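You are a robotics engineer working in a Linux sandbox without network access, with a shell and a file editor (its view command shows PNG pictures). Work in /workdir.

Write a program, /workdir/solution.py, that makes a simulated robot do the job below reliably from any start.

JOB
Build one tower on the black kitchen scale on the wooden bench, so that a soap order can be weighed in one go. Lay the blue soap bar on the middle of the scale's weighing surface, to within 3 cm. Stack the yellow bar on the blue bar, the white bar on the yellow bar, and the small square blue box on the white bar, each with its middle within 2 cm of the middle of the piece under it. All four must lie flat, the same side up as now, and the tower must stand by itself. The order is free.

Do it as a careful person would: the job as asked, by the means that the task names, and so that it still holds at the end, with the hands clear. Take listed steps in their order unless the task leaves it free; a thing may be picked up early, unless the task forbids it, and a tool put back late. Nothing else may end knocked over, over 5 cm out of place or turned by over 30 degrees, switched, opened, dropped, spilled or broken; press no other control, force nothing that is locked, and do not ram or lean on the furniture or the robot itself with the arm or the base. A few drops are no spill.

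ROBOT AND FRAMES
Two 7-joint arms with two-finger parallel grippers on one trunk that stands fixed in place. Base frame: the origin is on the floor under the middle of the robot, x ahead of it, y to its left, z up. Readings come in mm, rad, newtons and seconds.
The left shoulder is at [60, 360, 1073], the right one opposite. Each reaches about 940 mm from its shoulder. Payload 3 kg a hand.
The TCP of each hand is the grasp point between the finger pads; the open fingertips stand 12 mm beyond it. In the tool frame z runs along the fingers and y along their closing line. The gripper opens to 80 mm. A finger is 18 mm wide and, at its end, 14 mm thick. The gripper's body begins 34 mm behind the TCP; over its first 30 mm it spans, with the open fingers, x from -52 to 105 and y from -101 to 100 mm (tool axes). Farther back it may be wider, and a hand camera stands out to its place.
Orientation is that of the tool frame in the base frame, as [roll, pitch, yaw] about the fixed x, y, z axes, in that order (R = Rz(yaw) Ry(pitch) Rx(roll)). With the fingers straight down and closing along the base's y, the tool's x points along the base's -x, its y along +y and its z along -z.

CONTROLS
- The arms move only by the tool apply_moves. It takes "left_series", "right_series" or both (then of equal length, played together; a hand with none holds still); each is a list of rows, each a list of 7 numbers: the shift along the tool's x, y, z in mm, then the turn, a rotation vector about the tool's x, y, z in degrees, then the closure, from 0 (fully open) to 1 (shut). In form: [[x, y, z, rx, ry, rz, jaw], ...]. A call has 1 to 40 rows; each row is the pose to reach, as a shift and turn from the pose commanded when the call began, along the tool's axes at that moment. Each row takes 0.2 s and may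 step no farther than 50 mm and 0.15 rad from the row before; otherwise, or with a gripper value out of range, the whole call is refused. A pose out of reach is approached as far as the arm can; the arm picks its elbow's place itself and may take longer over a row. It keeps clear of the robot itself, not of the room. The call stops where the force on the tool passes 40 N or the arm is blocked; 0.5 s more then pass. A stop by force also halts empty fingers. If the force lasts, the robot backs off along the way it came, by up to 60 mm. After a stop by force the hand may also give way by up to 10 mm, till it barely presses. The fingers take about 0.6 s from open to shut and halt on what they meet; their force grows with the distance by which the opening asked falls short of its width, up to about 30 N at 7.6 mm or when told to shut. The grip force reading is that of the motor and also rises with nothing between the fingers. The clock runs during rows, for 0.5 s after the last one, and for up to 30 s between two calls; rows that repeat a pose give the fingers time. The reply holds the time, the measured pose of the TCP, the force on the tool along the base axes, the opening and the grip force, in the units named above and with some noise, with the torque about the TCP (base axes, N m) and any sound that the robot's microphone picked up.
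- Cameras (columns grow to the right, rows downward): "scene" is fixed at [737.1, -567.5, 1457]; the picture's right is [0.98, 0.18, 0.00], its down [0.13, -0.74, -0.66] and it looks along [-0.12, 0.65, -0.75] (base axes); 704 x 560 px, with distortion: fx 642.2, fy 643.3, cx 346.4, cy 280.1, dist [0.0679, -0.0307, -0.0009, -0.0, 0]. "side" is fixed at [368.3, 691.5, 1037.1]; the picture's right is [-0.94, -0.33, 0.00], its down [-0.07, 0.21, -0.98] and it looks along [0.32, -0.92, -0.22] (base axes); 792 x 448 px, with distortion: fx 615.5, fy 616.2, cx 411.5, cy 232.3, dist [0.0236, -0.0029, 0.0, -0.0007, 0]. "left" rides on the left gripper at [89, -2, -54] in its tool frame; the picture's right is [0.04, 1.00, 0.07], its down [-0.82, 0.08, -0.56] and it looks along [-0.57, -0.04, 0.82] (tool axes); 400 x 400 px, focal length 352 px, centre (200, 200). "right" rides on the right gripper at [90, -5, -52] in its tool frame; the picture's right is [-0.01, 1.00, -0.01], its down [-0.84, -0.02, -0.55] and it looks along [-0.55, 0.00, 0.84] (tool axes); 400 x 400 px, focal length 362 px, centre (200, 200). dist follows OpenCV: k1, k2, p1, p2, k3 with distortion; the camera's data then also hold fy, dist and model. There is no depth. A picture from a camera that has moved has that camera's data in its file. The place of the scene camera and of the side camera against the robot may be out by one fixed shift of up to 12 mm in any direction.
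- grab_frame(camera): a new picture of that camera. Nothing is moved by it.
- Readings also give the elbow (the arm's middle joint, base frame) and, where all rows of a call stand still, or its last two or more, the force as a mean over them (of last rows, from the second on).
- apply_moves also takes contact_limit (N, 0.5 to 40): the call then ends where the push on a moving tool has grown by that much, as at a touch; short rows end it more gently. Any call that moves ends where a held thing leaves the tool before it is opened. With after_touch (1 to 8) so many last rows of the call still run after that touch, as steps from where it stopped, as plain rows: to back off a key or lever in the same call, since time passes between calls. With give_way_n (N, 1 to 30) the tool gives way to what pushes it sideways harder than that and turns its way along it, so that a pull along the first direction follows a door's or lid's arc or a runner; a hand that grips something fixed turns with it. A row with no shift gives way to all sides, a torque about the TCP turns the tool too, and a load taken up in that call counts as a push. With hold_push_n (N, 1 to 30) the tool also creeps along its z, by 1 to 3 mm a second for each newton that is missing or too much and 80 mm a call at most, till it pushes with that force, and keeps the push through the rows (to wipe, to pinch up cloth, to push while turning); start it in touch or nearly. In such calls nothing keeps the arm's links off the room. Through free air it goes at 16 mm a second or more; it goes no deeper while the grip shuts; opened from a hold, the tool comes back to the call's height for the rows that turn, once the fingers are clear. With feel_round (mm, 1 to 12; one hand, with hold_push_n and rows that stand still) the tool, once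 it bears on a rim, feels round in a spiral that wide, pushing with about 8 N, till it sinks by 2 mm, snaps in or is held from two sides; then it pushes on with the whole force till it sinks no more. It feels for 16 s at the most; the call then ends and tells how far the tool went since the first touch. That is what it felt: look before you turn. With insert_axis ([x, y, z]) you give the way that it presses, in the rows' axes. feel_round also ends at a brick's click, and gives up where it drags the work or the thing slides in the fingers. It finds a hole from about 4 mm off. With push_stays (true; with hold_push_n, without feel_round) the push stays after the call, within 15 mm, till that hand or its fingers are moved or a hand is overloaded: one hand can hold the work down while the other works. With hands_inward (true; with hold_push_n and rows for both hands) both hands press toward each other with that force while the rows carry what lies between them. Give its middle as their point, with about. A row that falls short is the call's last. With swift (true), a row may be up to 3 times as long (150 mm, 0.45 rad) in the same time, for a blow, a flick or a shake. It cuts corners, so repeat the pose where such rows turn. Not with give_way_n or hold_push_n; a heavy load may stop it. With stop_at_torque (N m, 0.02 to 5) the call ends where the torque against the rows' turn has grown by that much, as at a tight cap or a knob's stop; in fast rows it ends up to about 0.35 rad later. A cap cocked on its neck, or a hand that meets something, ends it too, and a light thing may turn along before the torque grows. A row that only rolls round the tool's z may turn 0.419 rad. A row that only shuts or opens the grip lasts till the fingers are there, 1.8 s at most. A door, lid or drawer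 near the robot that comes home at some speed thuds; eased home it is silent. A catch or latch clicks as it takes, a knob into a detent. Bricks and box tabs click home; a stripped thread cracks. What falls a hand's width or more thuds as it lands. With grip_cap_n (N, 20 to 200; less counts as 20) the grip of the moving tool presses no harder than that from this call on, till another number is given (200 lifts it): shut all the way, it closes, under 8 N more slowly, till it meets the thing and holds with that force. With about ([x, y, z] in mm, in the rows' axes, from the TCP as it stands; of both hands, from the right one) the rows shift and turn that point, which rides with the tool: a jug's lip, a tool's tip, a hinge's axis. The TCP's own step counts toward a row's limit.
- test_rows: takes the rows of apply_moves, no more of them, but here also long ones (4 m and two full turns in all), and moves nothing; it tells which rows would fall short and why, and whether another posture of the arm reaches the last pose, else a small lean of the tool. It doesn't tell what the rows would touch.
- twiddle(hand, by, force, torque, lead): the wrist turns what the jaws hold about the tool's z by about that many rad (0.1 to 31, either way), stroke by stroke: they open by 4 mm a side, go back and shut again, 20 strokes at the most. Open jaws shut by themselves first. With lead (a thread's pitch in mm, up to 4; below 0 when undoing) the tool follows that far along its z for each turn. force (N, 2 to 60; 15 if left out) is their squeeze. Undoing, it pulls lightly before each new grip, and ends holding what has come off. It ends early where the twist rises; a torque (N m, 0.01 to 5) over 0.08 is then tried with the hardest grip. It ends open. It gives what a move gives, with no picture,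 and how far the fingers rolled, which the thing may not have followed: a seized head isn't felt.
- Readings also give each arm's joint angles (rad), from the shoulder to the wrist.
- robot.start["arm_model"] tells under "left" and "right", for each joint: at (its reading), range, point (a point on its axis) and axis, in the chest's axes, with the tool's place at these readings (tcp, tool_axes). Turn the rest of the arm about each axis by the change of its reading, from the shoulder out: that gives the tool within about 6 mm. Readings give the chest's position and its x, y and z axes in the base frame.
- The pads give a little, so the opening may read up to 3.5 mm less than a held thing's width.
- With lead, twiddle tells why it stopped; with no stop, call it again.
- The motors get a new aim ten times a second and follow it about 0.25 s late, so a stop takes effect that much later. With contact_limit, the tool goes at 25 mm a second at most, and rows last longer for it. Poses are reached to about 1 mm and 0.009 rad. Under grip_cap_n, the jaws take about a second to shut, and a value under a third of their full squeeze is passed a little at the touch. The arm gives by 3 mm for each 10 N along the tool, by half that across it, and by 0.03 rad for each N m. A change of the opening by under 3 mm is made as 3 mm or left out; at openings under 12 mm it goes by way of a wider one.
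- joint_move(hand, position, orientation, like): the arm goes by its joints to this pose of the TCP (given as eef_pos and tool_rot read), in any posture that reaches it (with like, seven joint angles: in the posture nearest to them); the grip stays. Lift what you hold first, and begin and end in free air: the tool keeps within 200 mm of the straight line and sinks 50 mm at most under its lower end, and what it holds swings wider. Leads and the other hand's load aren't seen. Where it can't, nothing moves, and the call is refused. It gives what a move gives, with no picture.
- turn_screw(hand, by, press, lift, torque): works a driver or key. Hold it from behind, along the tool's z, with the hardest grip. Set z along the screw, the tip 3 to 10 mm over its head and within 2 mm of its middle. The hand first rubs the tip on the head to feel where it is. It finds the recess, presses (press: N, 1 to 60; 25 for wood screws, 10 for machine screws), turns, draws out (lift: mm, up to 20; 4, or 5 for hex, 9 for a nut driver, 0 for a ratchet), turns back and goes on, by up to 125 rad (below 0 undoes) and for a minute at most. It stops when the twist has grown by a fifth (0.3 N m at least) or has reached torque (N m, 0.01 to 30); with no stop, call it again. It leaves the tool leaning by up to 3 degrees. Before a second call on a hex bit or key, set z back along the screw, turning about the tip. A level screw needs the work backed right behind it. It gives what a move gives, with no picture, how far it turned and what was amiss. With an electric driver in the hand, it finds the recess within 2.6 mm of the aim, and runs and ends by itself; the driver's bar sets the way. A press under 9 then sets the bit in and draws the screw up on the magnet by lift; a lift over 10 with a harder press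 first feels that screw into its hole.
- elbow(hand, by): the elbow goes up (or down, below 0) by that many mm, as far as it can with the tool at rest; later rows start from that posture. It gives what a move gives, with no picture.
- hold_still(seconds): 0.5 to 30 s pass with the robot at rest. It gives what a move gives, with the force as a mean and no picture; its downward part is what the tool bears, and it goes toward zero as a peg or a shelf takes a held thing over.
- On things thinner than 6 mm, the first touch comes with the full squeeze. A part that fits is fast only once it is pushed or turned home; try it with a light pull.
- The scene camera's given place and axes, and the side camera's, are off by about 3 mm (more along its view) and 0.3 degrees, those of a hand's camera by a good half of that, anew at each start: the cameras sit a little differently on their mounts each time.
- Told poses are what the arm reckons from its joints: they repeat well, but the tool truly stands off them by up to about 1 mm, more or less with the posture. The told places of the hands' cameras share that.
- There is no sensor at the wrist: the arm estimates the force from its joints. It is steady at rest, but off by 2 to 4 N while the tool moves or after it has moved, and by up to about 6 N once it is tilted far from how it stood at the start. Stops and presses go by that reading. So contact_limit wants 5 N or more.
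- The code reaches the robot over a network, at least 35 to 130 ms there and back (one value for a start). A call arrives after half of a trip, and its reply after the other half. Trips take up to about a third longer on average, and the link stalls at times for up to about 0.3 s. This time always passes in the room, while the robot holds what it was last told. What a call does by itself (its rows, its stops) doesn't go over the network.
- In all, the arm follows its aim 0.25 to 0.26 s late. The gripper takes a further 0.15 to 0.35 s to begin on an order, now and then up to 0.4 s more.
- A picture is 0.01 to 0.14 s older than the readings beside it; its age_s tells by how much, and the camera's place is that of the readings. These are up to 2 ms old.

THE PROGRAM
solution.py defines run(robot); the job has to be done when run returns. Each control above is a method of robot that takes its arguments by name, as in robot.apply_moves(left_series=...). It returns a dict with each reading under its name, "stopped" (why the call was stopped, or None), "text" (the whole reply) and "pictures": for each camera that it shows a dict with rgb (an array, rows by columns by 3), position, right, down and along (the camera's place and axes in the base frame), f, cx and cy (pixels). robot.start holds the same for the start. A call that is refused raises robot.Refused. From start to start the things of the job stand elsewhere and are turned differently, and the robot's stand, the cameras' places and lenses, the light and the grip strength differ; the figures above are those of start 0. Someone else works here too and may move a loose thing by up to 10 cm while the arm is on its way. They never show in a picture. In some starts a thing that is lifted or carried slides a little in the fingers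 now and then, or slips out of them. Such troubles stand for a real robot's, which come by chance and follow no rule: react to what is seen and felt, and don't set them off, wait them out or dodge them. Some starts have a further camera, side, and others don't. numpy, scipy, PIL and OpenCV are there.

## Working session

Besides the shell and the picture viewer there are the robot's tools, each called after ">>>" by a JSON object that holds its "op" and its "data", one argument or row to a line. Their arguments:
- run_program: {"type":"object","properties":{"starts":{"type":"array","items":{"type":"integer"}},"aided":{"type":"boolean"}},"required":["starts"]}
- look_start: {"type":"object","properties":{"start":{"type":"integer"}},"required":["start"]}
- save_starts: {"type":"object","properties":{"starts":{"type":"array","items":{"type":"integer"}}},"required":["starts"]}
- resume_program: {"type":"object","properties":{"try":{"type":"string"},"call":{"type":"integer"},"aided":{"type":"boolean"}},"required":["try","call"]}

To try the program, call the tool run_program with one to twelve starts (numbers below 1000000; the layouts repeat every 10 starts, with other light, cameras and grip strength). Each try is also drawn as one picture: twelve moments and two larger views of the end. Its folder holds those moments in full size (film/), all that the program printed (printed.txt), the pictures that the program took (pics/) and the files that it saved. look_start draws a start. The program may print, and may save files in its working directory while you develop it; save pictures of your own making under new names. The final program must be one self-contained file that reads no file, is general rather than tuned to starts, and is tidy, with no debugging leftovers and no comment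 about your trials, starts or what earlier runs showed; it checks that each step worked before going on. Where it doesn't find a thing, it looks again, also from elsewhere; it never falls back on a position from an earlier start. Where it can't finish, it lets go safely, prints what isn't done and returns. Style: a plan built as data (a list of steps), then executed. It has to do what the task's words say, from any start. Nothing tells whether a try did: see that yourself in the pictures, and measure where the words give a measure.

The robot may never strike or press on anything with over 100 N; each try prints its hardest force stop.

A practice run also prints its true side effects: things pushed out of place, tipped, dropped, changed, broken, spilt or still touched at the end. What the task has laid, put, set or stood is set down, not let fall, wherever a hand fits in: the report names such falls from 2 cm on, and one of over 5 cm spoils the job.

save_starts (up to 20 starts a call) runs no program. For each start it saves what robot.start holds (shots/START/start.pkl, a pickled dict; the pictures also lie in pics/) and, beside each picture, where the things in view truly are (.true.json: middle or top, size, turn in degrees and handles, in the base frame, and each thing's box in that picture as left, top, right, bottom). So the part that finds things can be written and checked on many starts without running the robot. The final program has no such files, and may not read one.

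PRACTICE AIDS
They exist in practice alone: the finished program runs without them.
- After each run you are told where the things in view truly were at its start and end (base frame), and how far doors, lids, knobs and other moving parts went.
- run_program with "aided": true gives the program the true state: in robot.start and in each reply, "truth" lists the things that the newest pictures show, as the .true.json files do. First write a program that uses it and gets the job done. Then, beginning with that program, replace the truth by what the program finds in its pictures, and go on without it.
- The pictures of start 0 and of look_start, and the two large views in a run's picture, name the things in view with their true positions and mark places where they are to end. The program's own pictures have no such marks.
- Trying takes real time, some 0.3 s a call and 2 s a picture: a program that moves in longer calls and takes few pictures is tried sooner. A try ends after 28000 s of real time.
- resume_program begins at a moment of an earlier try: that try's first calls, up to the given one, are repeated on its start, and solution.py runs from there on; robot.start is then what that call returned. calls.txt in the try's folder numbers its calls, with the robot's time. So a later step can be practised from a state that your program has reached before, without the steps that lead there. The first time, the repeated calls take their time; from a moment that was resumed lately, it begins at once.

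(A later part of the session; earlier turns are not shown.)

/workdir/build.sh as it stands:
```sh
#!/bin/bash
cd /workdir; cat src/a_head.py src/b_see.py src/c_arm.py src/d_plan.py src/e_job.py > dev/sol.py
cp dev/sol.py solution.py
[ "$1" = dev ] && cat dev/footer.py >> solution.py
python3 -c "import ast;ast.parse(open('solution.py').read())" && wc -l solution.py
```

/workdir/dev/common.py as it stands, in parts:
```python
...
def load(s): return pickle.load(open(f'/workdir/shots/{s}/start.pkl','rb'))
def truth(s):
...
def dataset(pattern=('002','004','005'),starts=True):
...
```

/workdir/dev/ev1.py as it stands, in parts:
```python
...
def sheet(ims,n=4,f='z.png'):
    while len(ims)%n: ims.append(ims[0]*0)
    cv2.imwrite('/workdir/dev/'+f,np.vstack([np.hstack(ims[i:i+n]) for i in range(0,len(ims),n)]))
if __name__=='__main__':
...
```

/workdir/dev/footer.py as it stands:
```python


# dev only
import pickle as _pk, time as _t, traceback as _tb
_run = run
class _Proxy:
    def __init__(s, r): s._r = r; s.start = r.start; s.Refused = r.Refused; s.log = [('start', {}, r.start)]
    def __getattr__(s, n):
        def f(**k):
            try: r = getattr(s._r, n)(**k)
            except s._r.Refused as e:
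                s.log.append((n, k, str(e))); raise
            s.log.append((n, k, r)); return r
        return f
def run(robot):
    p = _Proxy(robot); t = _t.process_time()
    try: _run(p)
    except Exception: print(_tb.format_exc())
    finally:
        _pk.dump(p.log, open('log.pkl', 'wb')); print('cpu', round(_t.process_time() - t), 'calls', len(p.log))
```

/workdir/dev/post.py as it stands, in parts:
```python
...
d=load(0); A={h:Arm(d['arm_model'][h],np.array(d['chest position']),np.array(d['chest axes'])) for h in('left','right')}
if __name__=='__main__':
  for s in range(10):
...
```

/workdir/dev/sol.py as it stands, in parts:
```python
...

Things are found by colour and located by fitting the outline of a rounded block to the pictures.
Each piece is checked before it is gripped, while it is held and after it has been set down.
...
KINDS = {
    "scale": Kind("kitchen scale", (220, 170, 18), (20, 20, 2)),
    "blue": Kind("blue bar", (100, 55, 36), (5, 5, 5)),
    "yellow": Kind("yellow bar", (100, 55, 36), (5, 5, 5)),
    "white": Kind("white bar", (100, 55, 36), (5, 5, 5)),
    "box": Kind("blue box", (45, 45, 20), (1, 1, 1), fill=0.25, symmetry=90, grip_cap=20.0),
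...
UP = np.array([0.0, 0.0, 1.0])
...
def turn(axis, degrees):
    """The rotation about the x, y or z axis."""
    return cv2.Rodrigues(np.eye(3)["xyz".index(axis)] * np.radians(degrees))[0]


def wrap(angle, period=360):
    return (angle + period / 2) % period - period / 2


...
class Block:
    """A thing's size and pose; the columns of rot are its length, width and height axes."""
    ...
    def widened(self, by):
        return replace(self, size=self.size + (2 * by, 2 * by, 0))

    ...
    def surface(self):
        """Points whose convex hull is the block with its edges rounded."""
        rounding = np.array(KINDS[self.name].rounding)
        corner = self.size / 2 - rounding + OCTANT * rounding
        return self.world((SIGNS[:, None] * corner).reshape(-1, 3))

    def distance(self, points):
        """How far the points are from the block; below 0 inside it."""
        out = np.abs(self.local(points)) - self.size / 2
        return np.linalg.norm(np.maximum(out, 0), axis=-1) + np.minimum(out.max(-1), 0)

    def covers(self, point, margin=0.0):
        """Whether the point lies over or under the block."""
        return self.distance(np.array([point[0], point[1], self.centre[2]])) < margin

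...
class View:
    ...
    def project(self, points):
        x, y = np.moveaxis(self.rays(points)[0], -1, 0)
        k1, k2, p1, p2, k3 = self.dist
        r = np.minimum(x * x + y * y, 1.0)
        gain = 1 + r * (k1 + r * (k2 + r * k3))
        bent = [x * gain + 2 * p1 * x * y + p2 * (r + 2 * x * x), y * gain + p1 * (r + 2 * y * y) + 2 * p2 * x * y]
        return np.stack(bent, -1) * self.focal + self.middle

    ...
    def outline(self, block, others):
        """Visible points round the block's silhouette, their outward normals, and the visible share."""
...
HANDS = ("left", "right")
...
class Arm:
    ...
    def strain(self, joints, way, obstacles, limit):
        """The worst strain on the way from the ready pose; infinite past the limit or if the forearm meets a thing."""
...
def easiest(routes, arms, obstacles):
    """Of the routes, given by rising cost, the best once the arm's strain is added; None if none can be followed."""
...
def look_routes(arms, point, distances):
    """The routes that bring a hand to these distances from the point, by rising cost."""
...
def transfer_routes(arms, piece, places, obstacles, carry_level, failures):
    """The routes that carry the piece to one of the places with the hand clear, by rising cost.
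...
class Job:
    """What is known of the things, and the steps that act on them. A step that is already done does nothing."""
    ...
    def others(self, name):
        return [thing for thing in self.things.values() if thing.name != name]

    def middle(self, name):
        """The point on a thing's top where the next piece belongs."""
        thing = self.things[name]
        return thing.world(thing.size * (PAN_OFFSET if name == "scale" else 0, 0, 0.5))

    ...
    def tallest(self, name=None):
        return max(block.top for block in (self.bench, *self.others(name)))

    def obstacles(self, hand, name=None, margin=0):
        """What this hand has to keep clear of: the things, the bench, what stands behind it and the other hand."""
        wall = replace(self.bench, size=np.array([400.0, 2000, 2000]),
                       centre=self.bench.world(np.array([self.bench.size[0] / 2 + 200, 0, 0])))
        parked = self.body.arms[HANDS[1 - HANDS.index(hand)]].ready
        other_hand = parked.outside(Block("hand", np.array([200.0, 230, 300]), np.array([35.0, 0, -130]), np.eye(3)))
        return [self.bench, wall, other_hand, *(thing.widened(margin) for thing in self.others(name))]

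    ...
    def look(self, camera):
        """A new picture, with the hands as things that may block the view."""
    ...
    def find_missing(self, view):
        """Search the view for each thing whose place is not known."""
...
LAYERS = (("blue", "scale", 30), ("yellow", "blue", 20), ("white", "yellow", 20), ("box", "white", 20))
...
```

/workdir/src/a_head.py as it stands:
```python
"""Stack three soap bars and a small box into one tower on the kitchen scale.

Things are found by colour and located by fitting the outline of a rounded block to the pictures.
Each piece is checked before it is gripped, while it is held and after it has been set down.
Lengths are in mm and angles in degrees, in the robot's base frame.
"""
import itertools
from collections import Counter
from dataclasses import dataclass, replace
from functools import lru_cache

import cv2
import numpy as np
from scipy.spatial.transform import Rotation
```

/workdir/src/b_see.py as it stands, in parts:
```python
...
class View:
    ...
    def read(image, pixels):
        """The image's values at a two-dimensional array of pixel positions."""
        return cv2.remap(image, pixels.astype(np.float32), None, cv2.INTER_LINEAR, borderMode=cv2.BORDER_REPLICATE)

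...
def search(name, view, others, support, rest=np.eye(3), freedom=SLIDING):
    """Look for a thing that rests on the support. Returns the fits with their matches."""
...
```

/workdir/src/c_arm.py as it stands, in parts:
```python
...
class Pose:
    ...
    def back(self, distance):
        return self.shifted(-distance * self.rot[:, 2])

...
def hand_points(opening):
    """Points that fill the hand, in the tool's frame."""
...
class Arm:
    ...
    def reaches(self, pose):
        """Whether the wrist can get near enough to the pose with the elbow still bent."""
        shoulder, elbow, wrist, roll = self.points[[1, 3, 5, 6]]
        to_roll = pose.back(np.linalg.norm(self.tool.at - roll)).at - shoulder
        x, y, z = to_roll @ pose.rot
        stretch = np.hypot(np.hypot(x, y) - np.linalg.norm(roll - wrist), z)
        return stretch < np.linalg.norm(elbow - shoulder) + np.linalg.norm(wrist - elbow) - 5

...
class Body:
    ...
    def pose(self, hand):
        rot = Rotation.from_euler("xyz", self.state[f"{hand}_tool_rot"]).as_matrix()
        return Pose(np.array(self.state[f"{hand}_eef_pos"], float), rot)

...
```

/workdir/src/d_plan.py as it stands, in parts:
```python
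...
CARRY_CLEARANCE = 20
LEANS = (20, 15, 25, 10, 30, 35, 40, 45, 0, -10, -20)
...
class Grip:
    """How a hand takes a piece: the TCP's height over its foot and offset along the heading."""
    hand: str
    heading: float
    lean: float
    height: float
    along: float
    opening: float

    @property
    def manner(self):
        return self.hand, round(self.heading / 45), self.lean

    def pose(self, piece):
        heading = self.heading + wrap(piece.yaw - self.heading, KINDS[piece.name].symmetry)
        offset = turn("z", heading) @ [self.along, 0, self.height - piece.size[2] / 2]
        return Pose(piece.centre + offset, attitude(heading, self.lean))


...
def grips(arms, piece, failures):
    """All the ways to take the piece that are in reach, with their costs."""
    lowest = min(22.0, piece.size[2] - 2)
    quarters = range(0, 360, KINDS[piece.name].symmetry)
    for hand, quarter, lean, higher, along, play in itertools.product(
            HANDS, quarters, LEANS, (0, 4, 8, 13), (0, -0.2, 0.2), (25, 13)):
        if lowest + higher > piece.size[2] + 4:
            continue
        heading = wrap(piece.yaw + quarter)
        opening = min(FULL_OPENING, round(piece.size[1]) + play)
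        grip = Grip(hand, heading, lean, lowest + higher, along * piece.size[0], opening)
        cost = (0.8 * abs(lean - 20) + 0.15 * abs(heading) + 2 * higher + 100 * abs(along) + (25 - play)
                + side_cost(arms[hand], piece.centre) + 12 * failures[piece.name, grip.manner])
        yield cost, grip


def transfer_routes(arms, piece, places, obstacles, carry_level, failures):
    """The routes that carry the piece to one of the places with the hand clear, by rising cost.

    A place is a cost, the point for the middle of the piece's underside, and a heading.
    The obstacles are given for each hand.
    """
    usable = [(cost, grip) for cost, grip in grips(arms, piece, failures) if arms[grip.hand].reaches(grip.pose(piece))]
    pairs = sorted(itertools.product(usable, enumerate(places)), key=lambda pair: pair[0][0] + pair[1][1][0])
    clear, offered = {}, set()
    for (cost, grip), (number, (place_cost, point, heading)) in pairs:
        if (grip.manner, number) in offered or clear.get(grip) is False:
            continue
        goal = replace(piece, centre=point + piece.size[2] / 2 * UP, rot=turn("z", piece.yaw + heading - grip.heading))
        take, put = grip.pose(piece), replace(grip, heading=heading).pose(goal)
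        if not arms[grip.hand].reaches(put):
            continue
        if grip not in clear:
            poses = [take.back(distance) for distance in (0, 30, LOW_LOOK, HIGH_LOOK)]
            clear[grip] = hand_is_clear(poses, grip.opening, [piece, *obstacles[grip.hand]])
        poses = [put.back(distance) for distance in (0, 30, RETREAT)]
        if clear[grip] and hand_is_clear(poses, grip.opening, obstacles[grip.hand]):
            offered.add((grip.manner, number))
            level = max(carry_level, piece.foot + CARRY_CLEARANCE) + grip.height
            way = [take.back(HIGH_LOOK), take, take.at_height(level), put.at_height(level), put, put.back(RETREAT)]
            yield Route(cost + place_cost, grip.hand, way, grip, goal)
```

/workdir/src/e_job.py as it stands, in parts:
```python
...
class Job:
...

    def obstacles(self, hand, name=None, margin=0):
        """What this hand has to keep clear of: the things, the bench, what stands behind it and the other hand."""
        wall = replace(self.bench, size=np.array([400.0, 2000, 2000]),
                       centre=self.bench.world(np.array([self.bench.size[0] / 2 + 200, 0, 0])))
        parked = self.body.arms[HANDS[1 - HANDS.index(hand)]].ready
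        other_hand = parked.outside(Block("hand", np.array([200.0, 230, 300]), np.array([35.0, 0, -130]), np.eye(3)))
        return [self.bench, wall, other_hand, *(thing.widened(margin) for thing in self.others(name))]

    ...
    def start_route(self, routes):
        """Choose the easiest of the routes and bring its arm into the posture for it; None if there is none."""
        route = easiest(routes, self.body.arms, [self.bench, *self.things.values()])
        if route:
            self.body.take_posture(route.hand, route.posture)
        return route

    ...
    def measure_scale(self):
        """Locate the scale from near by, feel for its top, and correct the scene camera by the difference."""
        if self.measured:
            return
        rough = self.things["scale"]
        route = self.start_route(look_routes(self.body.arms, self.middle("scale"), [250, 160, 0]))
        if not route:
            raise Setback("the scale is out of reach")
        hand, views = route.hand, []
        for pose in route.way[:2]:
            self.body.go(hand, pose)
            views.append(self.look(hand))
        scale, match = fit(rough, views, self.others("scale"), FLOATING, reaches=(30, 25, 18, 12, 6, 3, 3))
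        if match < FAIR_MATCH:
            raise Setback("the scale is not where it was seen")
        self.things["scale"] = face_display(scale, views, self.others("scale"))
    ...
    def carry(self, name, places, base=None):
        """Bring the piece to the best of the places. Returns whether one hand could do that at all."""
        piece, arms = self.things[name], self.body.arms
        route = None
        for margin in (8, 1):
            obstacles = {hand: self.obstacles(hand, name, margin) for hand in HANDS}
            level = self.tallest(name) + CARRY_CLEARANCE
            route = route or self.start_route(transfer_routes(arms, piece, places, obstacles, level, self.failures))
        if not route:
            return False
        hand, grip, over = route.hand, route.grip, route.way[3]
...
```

```bash
cd /workdir/dev && cat > ev3.py <<'E'
from common import *
import time,sys
from sol import *
np.set_printoptions(precision=2,suppress=True,linewidth=170)
def blk(n,t): return Block(n,np.array(KINDS[n].size,float),np.array(t['centre'],float),turn('z',wrap(t['yaw']+(90 if n=='scale' else 0),180)))
class Mock:
    class Refused(Exception): pass
    def __init__(s,start): s.start=start
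    def grab_frame(s,camera): return {'pictures':{camera:s.pic}}
def draw(pic,v,blocks,name,text):
    im=pic['rgb'][...,::-1].copy(); m=cv2.cvtColor((v.maps[name]*255).astype(np.uint8),cv2.COLOR_GRAY2BGR)
    for b,c in blocks:
        for p in v.project(v.outline(b,())[0]): cv2.circle(im,tuple(np.round(p).astype(int)),1,c,-1)
    if im.shape[1]>400:
        c=np.clip(v.project(blocks[0][0].centre).astype(int),100,[604,460]); im,m=[a[c[1]-100:c[1]+100,c[0]-100:c[0]+100] for a in(im,m)]
    im=np.hstack([cv2.resize(a,(250,250)) for a in(im,m)]); cv2.putText(im,text,(3,12),0,.45,(0,255,0)); return im
def sheet(ims,n=4,f='z.png'):
    while len(ims)%n: ims.append(ims[0]*0)
    cv2.imwrite('/workdir/dev/'+f,np.vstack([np.hstack(ims[i:i+n]) for i in range(0,len(ims),n)]))
if __name__=='__main__':
  E=[];t0=time.time()
  for d in dataset():
    if d['cam']!='scene' or d['tag'] not in('start','park'): continue
    m=Mock(load(0)); m.pic=d['pic']; j=Job(m); j.body.state=d['state']; v=j.look('scene'); j.find_missing(v)
    B={n:blk(n,d['W'][n]) for n in KINDS}
    if 'scale' not in j.things: print(d['run'],'no scale'); continue
    sh=B['scale'].centre-j.things['scale'].centre
    e=[np.linalg.norm(j.things[n].centre+sh-B[n].centre) if n in j.things else 999 for n in list(KINDS)[1:]]
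    E.append([*sh,*e])
    if max(e)>9 or np.abs(sh).max()>22 or abs(wrap(j.things['scale'].yaw-B['scale'].yaw))>3: print(d['run'],sh,np.array(e),wrap(j.things['scale'].yaw-B['scale'].yaw))
  print(len(E),np.percentile(E,[0,50,90,100],axis=0),time.time()-t0)
E
cat > ev4.py <<'E'
from ev3 import *
rng=np.random.default_rng(int(sys.argv[1])); N=int(sys.argv[2])
for s in range(10):
  for rep in range(N):
    t=truth(s); m=Mock(load(s)); j=Job(m)
    if 'scale' not in t: t['scale']=dict(centre=[t['pan']['top'][0]-18,t['pan']['top'][1],t['pan']['top'][2]-9],yaw=t['pan']['yaw'])
    j.things={n:blk(n,t[n]) for n in KINDS}; sc=j.things['scale']
    j.bench=Block('bench',np.array([430.,780,20]),np.array([*sc.centre[:2],sc.foot-10]),sc.rot)
    out=[]; t0=time.time()
    if N==1: r=easiest(look_routes(j.body.arms,j.middle('scale'),[250,160,0]),j.body.arms,[j.bench]); out.append(f'{r.hand[0]} {r.cost:.0f}')
    for n,base,_ in LAYERS:
        p=j.things[n]
        if N>1:
            while True:
                a=rng.uniform(0,7); q=replace(p,centre=p.centre+rng.uniform(60,100)*np.array([np.cos(a),np.sin(a),0]),rot=turn('z',rng.uniform(-10,10))@p.rot)
                if all(o.distance(q.surface()).min()>8 and q.distance(o.surface()).min()>8 for o in j.others(n)) and j.bench.widened(-40).covers(q.centre): break
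            j.things[n]=p=q
        yaw=wrap(j.things[base].yaw,180); places=[(abs(k)/2,j.middle(base),yaw+k) for k in(0,15,-15,30,-30,50,-50,180)]; r=None
        for margin in(8,1):
            r=r or easiest(transfer_routes(j.body.arms,p,places,{h:j.obstacles(h,n,margin) for h in HANDS},j.tallest(n)+20,j.failures),j.body.arms,[j.bench,*j.things.values()])
        if not r: out.append(f'NONE {n} {p.centre[:2].round()} {p.yaw:.0f}'); j.things[n]=replace(p,centre=j.middle(base)+p.size[2]/2*UP,rot=turn('z',yaw)); continue
        g=r.grip; st=j.body.arms[r.hand].strain(r.posture,r.way,[],9)
        if N==1 or r.cost>45: out.append(f"{n[:3]}{'' if N==1 else p.centre[:2].round()} {g.hand[0]} h{g.heading:.0f} l{g.lean} z{g.height:.0f} a{g.along:.0f} o{g.opening:.0f} sk{wrap(r.goal.yaw-yaw,KINDS[n].symmetry):.0f} q{r.posture[0]:.1f} s{st:.1f}")
        j.things[n]=r.goal
    if out: print(s,' | '.join(out),f'{time.time()-t0:.1f}s')
E
(python3 ev3.py > o3.txt 2>&1 &) ; python3 ev4.py 0 1; sleep 20; cat o3.txt
```

```text
0 r 12 | blu r h4 l20 z22 a0 o80 sk0 q-0.3 s0.7 | yel r h4 l15 z22 a0 o80 sk0 q0.4 s0.8 | whi r h34 l20 z22 a0 o80 sk0 q-0.8 s1.4 | box l h31 l20 z18 a0 o70 sk0 q0.6 s1.0 0.8s
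1 r 11 | blu r h-2 l20 z22 a0 o80 sk0 q0.6 s0.8 | yel l h-2 l20 z22 a0 o80 sk0 q0.4 s0.9 | whi r h28 l20 z22 a0 o80 sk0 q-0.6 s1.0 | box l h35 l20 z18 a0 o70 sk0 q0.6 s0.9 0.5s
2 r 11 | blu r h2 l20 z22 a0 o80 sk0 q0.4 s0.8 | yel l h2 l20 z22 a0 o80 sk0 q0.4 s1.0 | whi r h32 l20 z22 a0 o80 sk0 q-0.6 s1.3 | box l h26 l20 z18 a0 o70 sk0 q0.6 s0.9 0.5s
3 l 14 | blu r h4 l20 z22 a0 o80 sk0 q0.4 s0.9 | yel l h4 l20 z22 a0 o80 sk0 q0.4 s0.8 | whi r h34 l20 z22 a0 o80 sk0 q-0.6 s1.0 | box l h33 l15 z18 a0 o70 sk0 q0.6 s1.0 0.5s
4 r 8 | blu r h-4 l20 z22 a0 o80 sk0 q-0.3 s0.7 | yel r h-4 l20 z22 a0 o80 sk0 q0.6 s0.7 | whi r h26 l20 z22 a0 o80 sk0 q-0.6 s1.2 | box r h-6 l20 z18 a0 o70 sk0 q0.6 s0.7 0.5s
5 r 12 | blu r h1 l20 z22 a0 o80 sk0 q0.4 s0.7 | yel l h1 l20 z22 a0 o68 sk0 q0.4 s1.1 | whi r h31 l20 z22 a0 o80 sk0 q-0.6 s1.3 | box l h-12 l20 z18 a0 o70 sk0 q-0.1 s1.0 0.6s
6 r 10 | blu r h-3 l20 z22 a0 o80 sk0 q0.4 s0.8 | yel l h-3 l20 z22 a0 o80 sk0 q0.6 s0.9 | whi r h27 l20 z22 a0 o80 sk0 q-0.6 s1.2 | box l h45 l20 z18 a0 o70 sk0 q0.6 s0.8 0.5s
7 r 12 | blu r h1 l20 z22 a0 o80 sk0 q0.6 s0.9 | yel l h1 l20 z22 a-20 o80 sk0 q0.6 s0.8 | whi r h31 l20 z22 a0 o80 sk0 q-0.6 s1.1 | box l h3 l20 z18 a0 o70 sk0 q0.4 s0.7 0.6s
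8 l 12 | blu r h3 l20 z22 a0 o80 sk0 q0.2 s0.8 | yel l h3 l20 z22 a0 o80 sk0 q0.6 s0.8 | whi r h33 l20 z35 a-20 o80 sk0 q-0.6 s1.0 | box l h-1 l15 z18 a0 o70 sk0 q0.2 s0.8 0.5s
9 r 12 | blu r h1 l20 z22 a0 o80 sk0 q0.6 s0.8 | yel l h1 l20 z22 a0 o80 sk0 q0.6 s0.7 | whi r h31 l20 z22 a0 o80 sk0 q-0.6 s0.9 | box l h54 l20 z18 a0 o70 sk0 q0.6 s0.8 0.5s
```

```bash
cd /workdir/dev && cat o3.txt; cat > t3.py <<'E'
from ev3 import *
s=8; t=truth(s); m=Mock(load(s)); j=Job(m)
j.things={n:blk(n,t[n]) for n in KINDS}; sc=j.things['scale']
j.bench=Block('bench',np.array([430.,780,20]),np.array([*sc.centre[:2],sc.foot-10]),sc.rot)
del j.things['blue'],j.things['yellow']
p=j.things['white']
for lean in(15,20,25,30,35):
  for along in (0,-20):
    g=Grip('right',33,lean,22,along,80); ps=[g.pose(p).back(d) for d in(0,30,60,170)]
    pts=np.vstack([hand_points(80) @ pose.rot.T + pose.at for pose in ps]); a=j.body.arms['right']
    print(lean,along,a.reaches(ps[0]),[(b.name,b.distance(pts).min().round(1)) for b in [p,*j.obstacles('right','white',8)]],np.array([a.strain(q,[ps[3],ps[0]],[],9) for q in a.postures]))
E
python3 t3.py
```

```text
15 0 False [('white', np.float64(12.5)), ('bench', np.float64(8.1)), ('bench', np.float64(7.1)), ('hand', np.float64(429.0)), ('scale', np.float64(26.6)), ('box', np.float64(396.8))] [6.43 6.89 5.9   inf 5.02 4.22  inf]
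15 -20 False [('white', np.float64(12.5)), ('bench', np.float64(8.1)), ('bench', np.float64(24.5)), ('hand', np.float64(430.8)), ('scale', np.float64(35.4)), ('box', np.float64(397.2))] [2.28  inf 1.4   inf 1.35 1.36  inf]
20 0 False [('white', np.float64(10.4)), ('bench', np.float64(7.6)), ('bench', np.float64(13.4)), ('hand', np.float64(430.9)), ('scale', np.float64(27.4)), ('box', np.float64(396.7))] [3.14  inf 1.79  inf 1.82 1.86  inf]
20 -20 False [('white', np.float64(10.7)), ('bench', np.float64(7.6)), ('bench', np.float64(30.7)), ('hand', np.float64(433.4)), ('scale', np.float64(35.6)), ('box', np.float64(397.3))] [4.21  inf 1.53  inf 1.04 1.43  inf]
25 0 False [('white', np.float64(7.5)), ('bench', np.float64(7.3)), ('bench', np.float64(20.3)), ('hand', np.float64(433.5)), ('scale', np.float64(28.1)), ('box', np.float64(396.6))] [ inf  inf 1.94  inf 1.22 1.46  inf]
25 -20 False [('white', np.float64(8.7)), ('bench', np.float64(7.3)), ('bench', np.float64(37.7)), ('hand', np.float64(436.8)), ('scale', np.float64(34.0)), ('box', np.float64(397.3))] [ inf  inf 2.01  inf 1.1  1.46  inf]
30 0 False [('white', np.float64(4.4)), ('bench', np.float64(7.1)), ('bench', np.float64(27.9)), ('hand', np.float64(436.9)), ('scale', np.float64(26.1)), ('box', np.float64(396.5))] [ inf  inf 3.06  inf 1.36 1.58  inf]
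30 -20 False [('white', np.float64(7.5)), ('bench', np.float64(7.1)), ('bench', np.float64(45.2)), ('hand', np.float64(441.0)), ('scale', np.float64(32.4)), ('box', np.float64(397.4))] [ inf  inf 5.2   inf 1.3  1.48  inf]
35 0 False [('white', np.float64(1.2)), ('bench', np.float64(7.0)), ('bench', np.float64(36.0)), ('hand', np.float64(441.2)), ('scale', np.float64(23.9)), ('box', np.float64(396.5))] [ inf  inf  inf  inf 1.82 1.61  inf]
35 -20 False [('white', np.float64(7.6)), ('bench', np.float64(7.0)), ('bench', np.float64(53.3)), ('hand', np.float64(445.9)), ('scale', np.float64(30.8)), ('box', np.float64(397.4))] [ inf  inf  inf  inf 1.96 1.71  inf]
```

View /workdir/runs/005_start8/film.png

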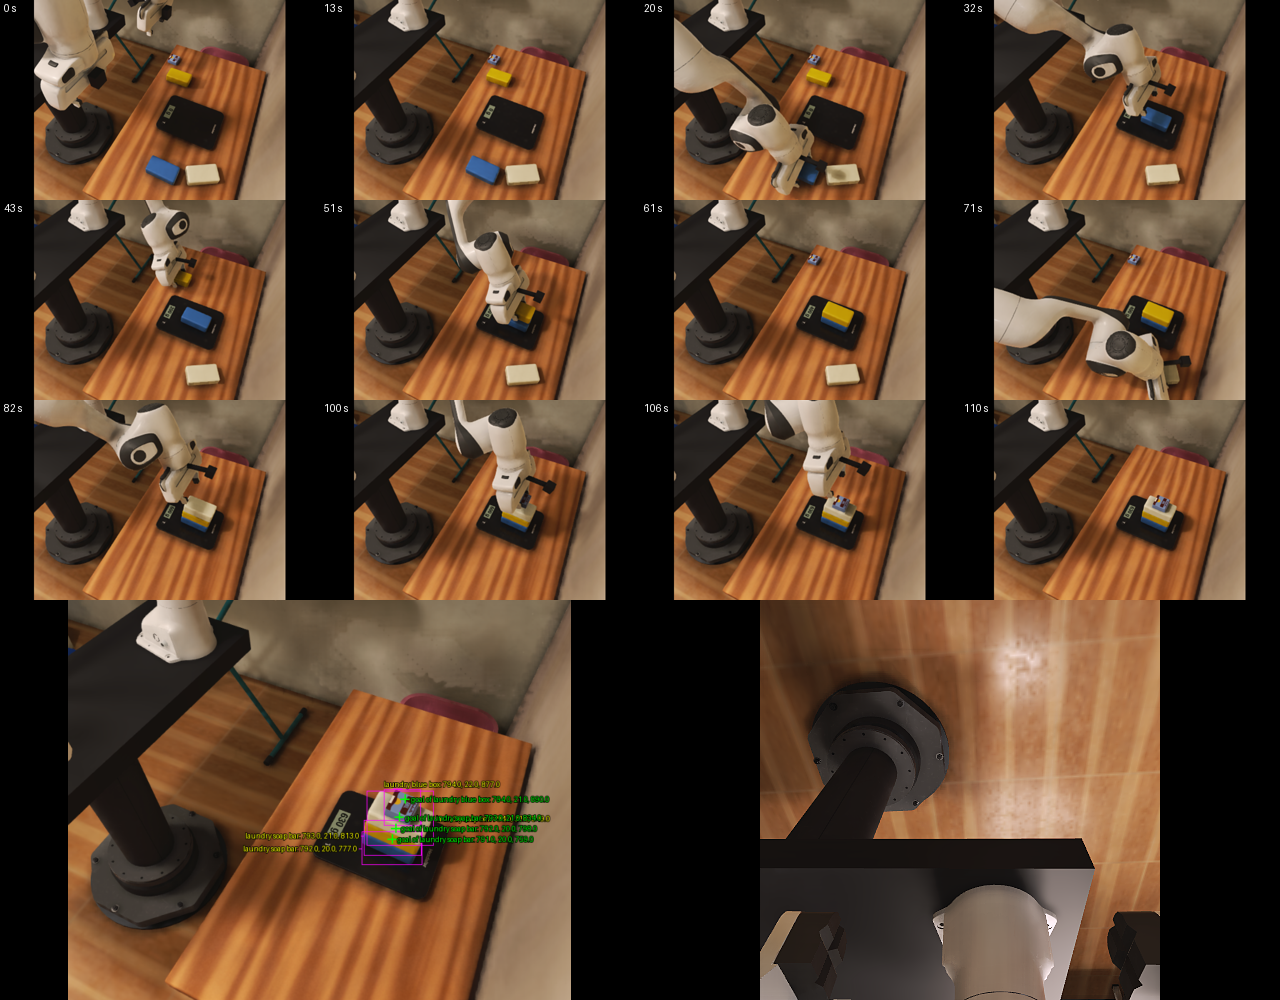

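```bash
cd /workdir && python3 - <<'E'
s=open('src/c_arm.py').read()
a=s.index('        shoulder, elbow, wrist, roll ='); b=s.index('        return stretch <')
s=s[:a]+'''        shoulder, elbow, wrist = self.points[[1, 3, 5]]
        off = (wrist - self.tool.at) @ self.tool.rot
        to = (shoulder - pose.at) @ pose.rot
        stretch = np.hypot(np.hypot(*to[:2]) - np.hypot(*off[:2]), to[2] - off[2])
'''+s[b:]
open('src/c_arm.py','w').write(s)

s=open('src/d_plan.py').read()
s=s.replace('''    """How a hand takes a piece: the TCP's height over its foot and offset along the heading."""''','''    """How a hand takes a piece: the TCP's height over its foot, its offset ahead, and the room kept from others."""''')
s=s.replace('''    opening: float

    @property''','''    opening: float
    room: float

    @property''')
s=s.replace('''    for hand, quarter, lean, higher, along, play in itertools.product(
            HANDS, quarters, LEANS, (0, 4, 8, 13), (0, -0.2, 0.2), (25, 13)):''','''    for hand, quarter, lean, higher, along, (play, room) in itertools.product(
            HANDS, quarters, LEANS, (0, 4, 8, 13), (0, -0.2, 0.2), ((25, 6), (16, 4), (11, 0))):''')
s=s.replace("along * piece.size[0], opening)","along * piece.size[0], opening, room)")
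s=s.replace('''    The obstacles are given for each hand.
''','''    The obstacles are a function of the grip.
''')
s=s.replace("[piece, *obstacles[grip.hand]]","[piece, *obstacles(grip)]").replace("grip.opening, obstacles[grip.hand])","grip.opening, obstacles(grip))")
s=s.replace('''    """All the ways to take the piece that are in reach, with their costs."""''','''    """The ways to take the piece, with their costs."""''')
open('src/d_plan.py','w').write(s)

s=open('src/e_job.py').read()
s=s.replace('''    def obstacles(self, hand, name=None, margin=0):
        """What this hand has to keep clear of: the things, the bench, what stands behind it and the other hand."""''','''    def obstacles(self, name, grip):
        """What the hand has to keep clear of: other things, the bench, what stands behind it and the other hand."""''')
s=s.replace("HANDS.index(hand)]].ready","HANDS.index(grip.hand)]].ready").replace("thing.widened(margin) for","thing.widened(grip.room) for")
a=s.index("        piece, arms = self.things[name], self.body.arms"); b=s.index("        if not route:\n            return False")
s=s[:a]+'''        route = self.start_route(transfer_routes(self.body.arms, self.things[name], places, partial(self.obstacles, name),
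                                                 self.tallest(name) + CARRY_CLEARANCE, self.failures))
'''+s[b:]
open('src/e_job.py','w').write(s)
s=open('src/a_head.py').read().replace("import lru_cache","import lru_cache, partial"); open('src/a_head.py','w').write(s)
s=open('dev/ev4.py').read()
s=s.replace('''        for margin in(8,1):
            r=r or easiest(transfer_routes(j.body.arms,p,places,{h:j.obstacles(h,n,margin) for h in HANDS},''','''        r=easiest(transfer_routes(j.body.arms,p,places,partial(j.obstacles,n),''')
open('dev/ev4.py','w').write(s)
E
./build.sh dev; cd dev; cat o3.txt; python3 ev4.py 0 1;  python3 ev4.py 0 6
```

```text
1112 solution.py
0 r 12 | blu r h4 l20 z22 a0 o80 sk0 q-0.3 s0.7 | yel l h4 l20 z22 a0 o80 sk0 q0.6 s1.1 | whi r h34 l20 z22 a0 o80 sk0 q-0.8 s1.4 | box l h31 l20 z18 a0 o70 sk0 q0.6 s1.0 0.7s
1 r 11 | blu r h-2 l20 z22 a0 o80 sk0 q0.6 s0.8 | yel l h-2 l20 z22 a0 o80 sk0 q0.4 s0.9 | whi r h28 l20 z22 a0 o80 sk0 q-0.6 s1.0 | box l h35 l20 z18 a0 o70 sk0 q0.6 s0.9 0.6s
2 r 11 | blu r h2 l20 z22 a0 o80 sk0 q0.4 s0.8 | yel l h2 l20 z22 a0 o80 sk0 q0.4 s1.0 | whi r h32 l20 z22 a0 o80 sk0 q-0.6 s1.3 | box l h26 l20 z18 a0 o70 sk0 q0.6 s0.9 0.6s
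3 l 14 | blu r h4 l20 z22 a0 o80 sk0 q0.4 s0.9 | yel l h4 l20 z22 a0 o80 sk0 q0.4 s0.8 | whi r h34 l20 z22 a0 o80 sk0 q-0.6 s1.0 | box l h33 l15 z18 a0 o70 sk0 q0.6 s1.0 0.7s
4 r 8 | blu r h-4 l20 z22 a0 o80 sk0 q-0.3 s0.7 | yel r h-4 l20 z22 a0 o80 sk0 q0.6 s0.7 | whi r h26 l20 z22 a0 o80 sk0 q-0.6 s1.2 | box r h-6 l20 z18 a0 o70 sk0 q0.6 s0.7 0.6s
5 r 12 | blu r h1 l20 z22 a0 o80 sk0 q0.4 s0.7 | yel l h1 l20 z22 a0 o71 sk0 q0.4 s1.1 | whi r h31 l20 z22 a0 o80 sk0 q-0.6 s1.3 | box l h-12 l20 z18 a0 o70 sk0 q-0.1 s1.0 0.7s
6 r 10 | blu r h-3 l20 z22 a0 o80 sk0 q0.4 s0.8 | yel l h-3 l20 z22 a0 o80 sk0 q0.6 s0.9 | whi r h27 l20 z22 a0 o80 sk0 q-0.6 s1.2 | box l h45 l20 z18 a0 o70 sk0 q0.6 s0.8 0.6s
7 r 12 | blu r h1 l20 z22 a0 o80 sk0 q0.6 s0.9 | yel l h1 l20 z22 a0 o71 sk0 q0.6 s0.7 | whi r h31 l20 z22 a0 o80 sk0 q-0.6 s1.1 | box l h3 l20 z18 a0 o70 sk0 q0.4 s0.7 0.6s
8 l 12 | blu r h3 l20 z22 a0 o80 sk0 q0.2 s0.8 | yel l h3 l20 z22 a0 o80 sk0 q0.6 s0.8 | whi r h33 l25 z22 a0 o80 sk0 q-0.6 s1.2 | box l h-1 l15 z18 a0 o70 sk0 q0.2 s0.8 0.6s
9 r 12 | blu r h1 l20 z22 a0 o80 sk0 q0.6 s0.8 | yel l h1 l20 z22 a0 o80 sk0 q0.6 s0.7 | whi r h31 l20 z22 a0 o80 sk0 q-0.6 s0.9 | box l h54 l20 z18 a0 o70 sk0 q0.6 s0.8 0.6s
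0 NONE white [ 931. -175.] 40 1.0s
0 whi[ 940. -209.] r h24 l35 z22 a-20 o80 sk0 q-0.6 s1.2 0.7s
2 whi[ 912. -286.] r h-146 l-20 z22 a20 o80 sk0 q-0.6 s1.2 1.0s
2 NONE white [ 931. -277.] 26 0.7s
2 whi[ 918. -183.] r h28 l40 z22 a-20 o66 sk15 q-0.8 s1.6 0.9s
4 whi[ 935. -280.] r h20 l45 z26 a-20 o80 sk-0 q-0.8 s2.2 0.8s
4 whi[ 938. -269.] r h18 l45 z26 a-20 o80 sk15 q-0.6 s1.3 1.1s
4 whi[ 882. -373.] r h-144 l-10 z30 a0 o80 sk-50 q-0.3 s1.7 2.1s
5 whi[ 909. -166.] r h26 l30 z35 a0 o71 sk-0 q-0.3 s1.2 0.7s
5 whi[ 920. -190.] r h35 l25 z22 a-20 o80 sk-0 q-0.8 s2.3 0.8s
5 whi[ 904. -260.] r h34 l20 z22 a-20 o80 sk0 q-0.8 s2.1 1.0s
7 whi[ 913. -246.] r h24 l45 z22 a-20 o80 sk0 q-0.8 s1.9 0.9s
8 whi[ 899. -250.] r h37 l15 z22 a-20 o80 sk0 q-0.8 s2.9 1.1s
8 whi[ 939. -205.] r h25 l35 z22 a-20 o80 sk0 q-0.6 s1.3 0.5s
8 NONE white [ 951. -117.] 39 0.5s
9 whi[ 909. -176.] r h28 l40 z22 a-20 o80 sk0 q-0.8 s1.9 0.7s
9 whi[ 893. -171.] r h37 l30 z22 a-20 o80 sk0 q-0.8 s1.7 0.8s
9 whi[ 876. -137.] r h35 l20 z35 a-20 o80 sk-0 q-0.6 s1.1 0.9s
9 whi[ 897. -121.] r h28 l35 z30 a-20 o66 sk0 q-0.6 s1.2 0.8s
```

```bash
cd /workdir && cat dev/o3.txt; grep -h -A1 -E "MOVED|LOST" runs/00[345]*/out.txt runs/003*/printed.txt 2>/dev/null | grep -E "MOVED|LOST" | cut -c1-150 | head -50; pgrep -af ev3
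```

```text
s1 [-2.25 23.11 -9.71] [  6.18   2.31   6.37 283.16] -0.38510467226834066
s27 [ 3.64 -7.35  3.98] [ 4.    7.58  6.32 62.94] 0.05218554463124292
s28 [-1.59 -9.63 -9.32] [2.57 8.53 1.21 9.59] 0.9602961794078908
s33 [  3.94 -10.92 -22.33] [  3.31   6.47   3.1  999.  ] 0.6314437111161624
005_start4 [ 20.95  -7.92 -24.11] [3.19 9.55 1.58 9.98] 0.22036651817086295
005_start8 [11.38 -7.77 23.39] [ 8.98  5.14 10.12  6.35] 0.24910192452608726
53 [[-11.23 -16.16 -24.11   0.74   0.49   0.12   0.06]
 [ -1.92   1.03  -2.81   3.15   2.32   3.62   2.71]
 [  4.9   13.34   6.37   6.15   6.45   7.02   7.53]
 [ 20.95  23.11  23.39   8.98   9.55  10.12 999.  ]] 133.6309552192688
MOVED yellow at yellow low 40.0 [678.0, 147.0, 776.0] 178.0 -> [674.0, 215.0, 776.0] -179.0 0
LOST yellow stopped in row 4 (left hand): the held thing left the tool; the commanded pose is now the measured one [673.7, 214.8, 847.5] 43.9 ['chest 
MOVED box at box low 85.0 [606.0, 194.0, 753.0] -154.0 -> [605.0, 146.0, 753.0] -153.0 0
MOVED box at box low 86.1 [605.0, 146.0, 753.0] -153.0 -> [605.0, 122.0, 753.0] -155.0 0
LOST yellow stopped in row 3 (left hand): the held thing left the tool; the commanded pose is now the measured one [685.7, 144.9, 842.1] 0.0 ['chest a
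MOVED yellow at yellow lost 50.3 [643.0, 195.0, 839.0] -177.0 -> [659.0, 176.0, 759.0] -178.0 0
MOVED blue at blue low 16.5 [709.0, -332.0, 770.0] 176.0 -> [648.0, -363.0, 770.0] 176.0 0
MOVED blue at blue low 17.7 [648.0, -363.0, 770.0] 176.0 -> [626.0, -375.0, 770.0] 176.0 0
LOST yellow stopped in row 4 (left hand): the held thing left the tool; the commanded pose is now the measured one [639.9, 156.1, 853.1] 0.0 ['chest a
MOVED yellow at yellow low 54.1 [641.0, 156.0, 773.0] -179.0 -> [706.0, 127.0, 773.0] -179.0 0
MOVED yellow at yellow low 55.3 [706.0, 127.0, 773.0] -179.0 -> [718.0, 121.0, 773.0] -180.0 0
LOST white stopped in row 4 (right hand): the held thing left the tool; the commanded pose is now the measured one [828.4, -178.7, 846.4] 0.0 ['chest 
    print('MOVED',n,'at',tag,r['time'],W[n]['centre'],W[n]['yaw'],'->',t['centre'],t['yaw'],t.get('tilt'))
    print('MOVED',n,'at',tag,r['time'],W[n]['centre'],W[n]['yaw'],'->',t['centre'],t['yaw'],t.get('tilt'))
```

```bash
cd /workdir/dev && cat > t4.py <<'E'
from ev3 import *
ims=[]
for d in dataset():
    if d['cam']!='scene' or d['tag'] not in('start','park') or d['run'] not in ('s1','s27','s33','s28'): continue
    m=Mock(load(0)); m.pic=d['pic']; j=Job(m); j.body.state=d['state']; v=j.look('scene'); j.find_missing(v)
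    B={n:blk(n,d['W'][n]) for n in KINDS}
    ims.append(draw(d['pic'],v,[(B['box'],(0,0,255))],'box',d['run']))
    F=sorted(search('box',v,j.others('box'),j.bench),key=lambda f:-f[1])
    print(d['run'],j.bench.size,B['box'].centre,[(f[0].centre,round(f[1],2)) for f in F])
    ims.append(draw(d['pic'],v,[(F[0][0],(0,255,0))],'box',d['run']) if F else ims[-1]*0)
sheet(ims,2)
E
python3 t4.py
```

```text
s1 [811.81 988.35  20.  ] [583. 231. 768.] [(array([355.83,  41.92, 777.71]), 0.56), (array([285.55, 112.03, 777.71]), 0.29), (array([ 206.4 , -385.83,  777.71]), 0.27), (array([367.06, 175.97, 777.71]), 0.22)]
s27 [457.95 631.77  20.  ] [647. 233. 765.] [(array([ 595.06, -170.62,  761.02]), 0.0)]
s28 [431.69 973.43  20.  ] [574. 290. 751.] [(array([581.03, 291.74, 760.32]), 0.71)]
s33 [425.86 984.41  20.  ] [582. 329. 761.] [(array([582.01, 327.32, 783.33]), 0.16)]
```

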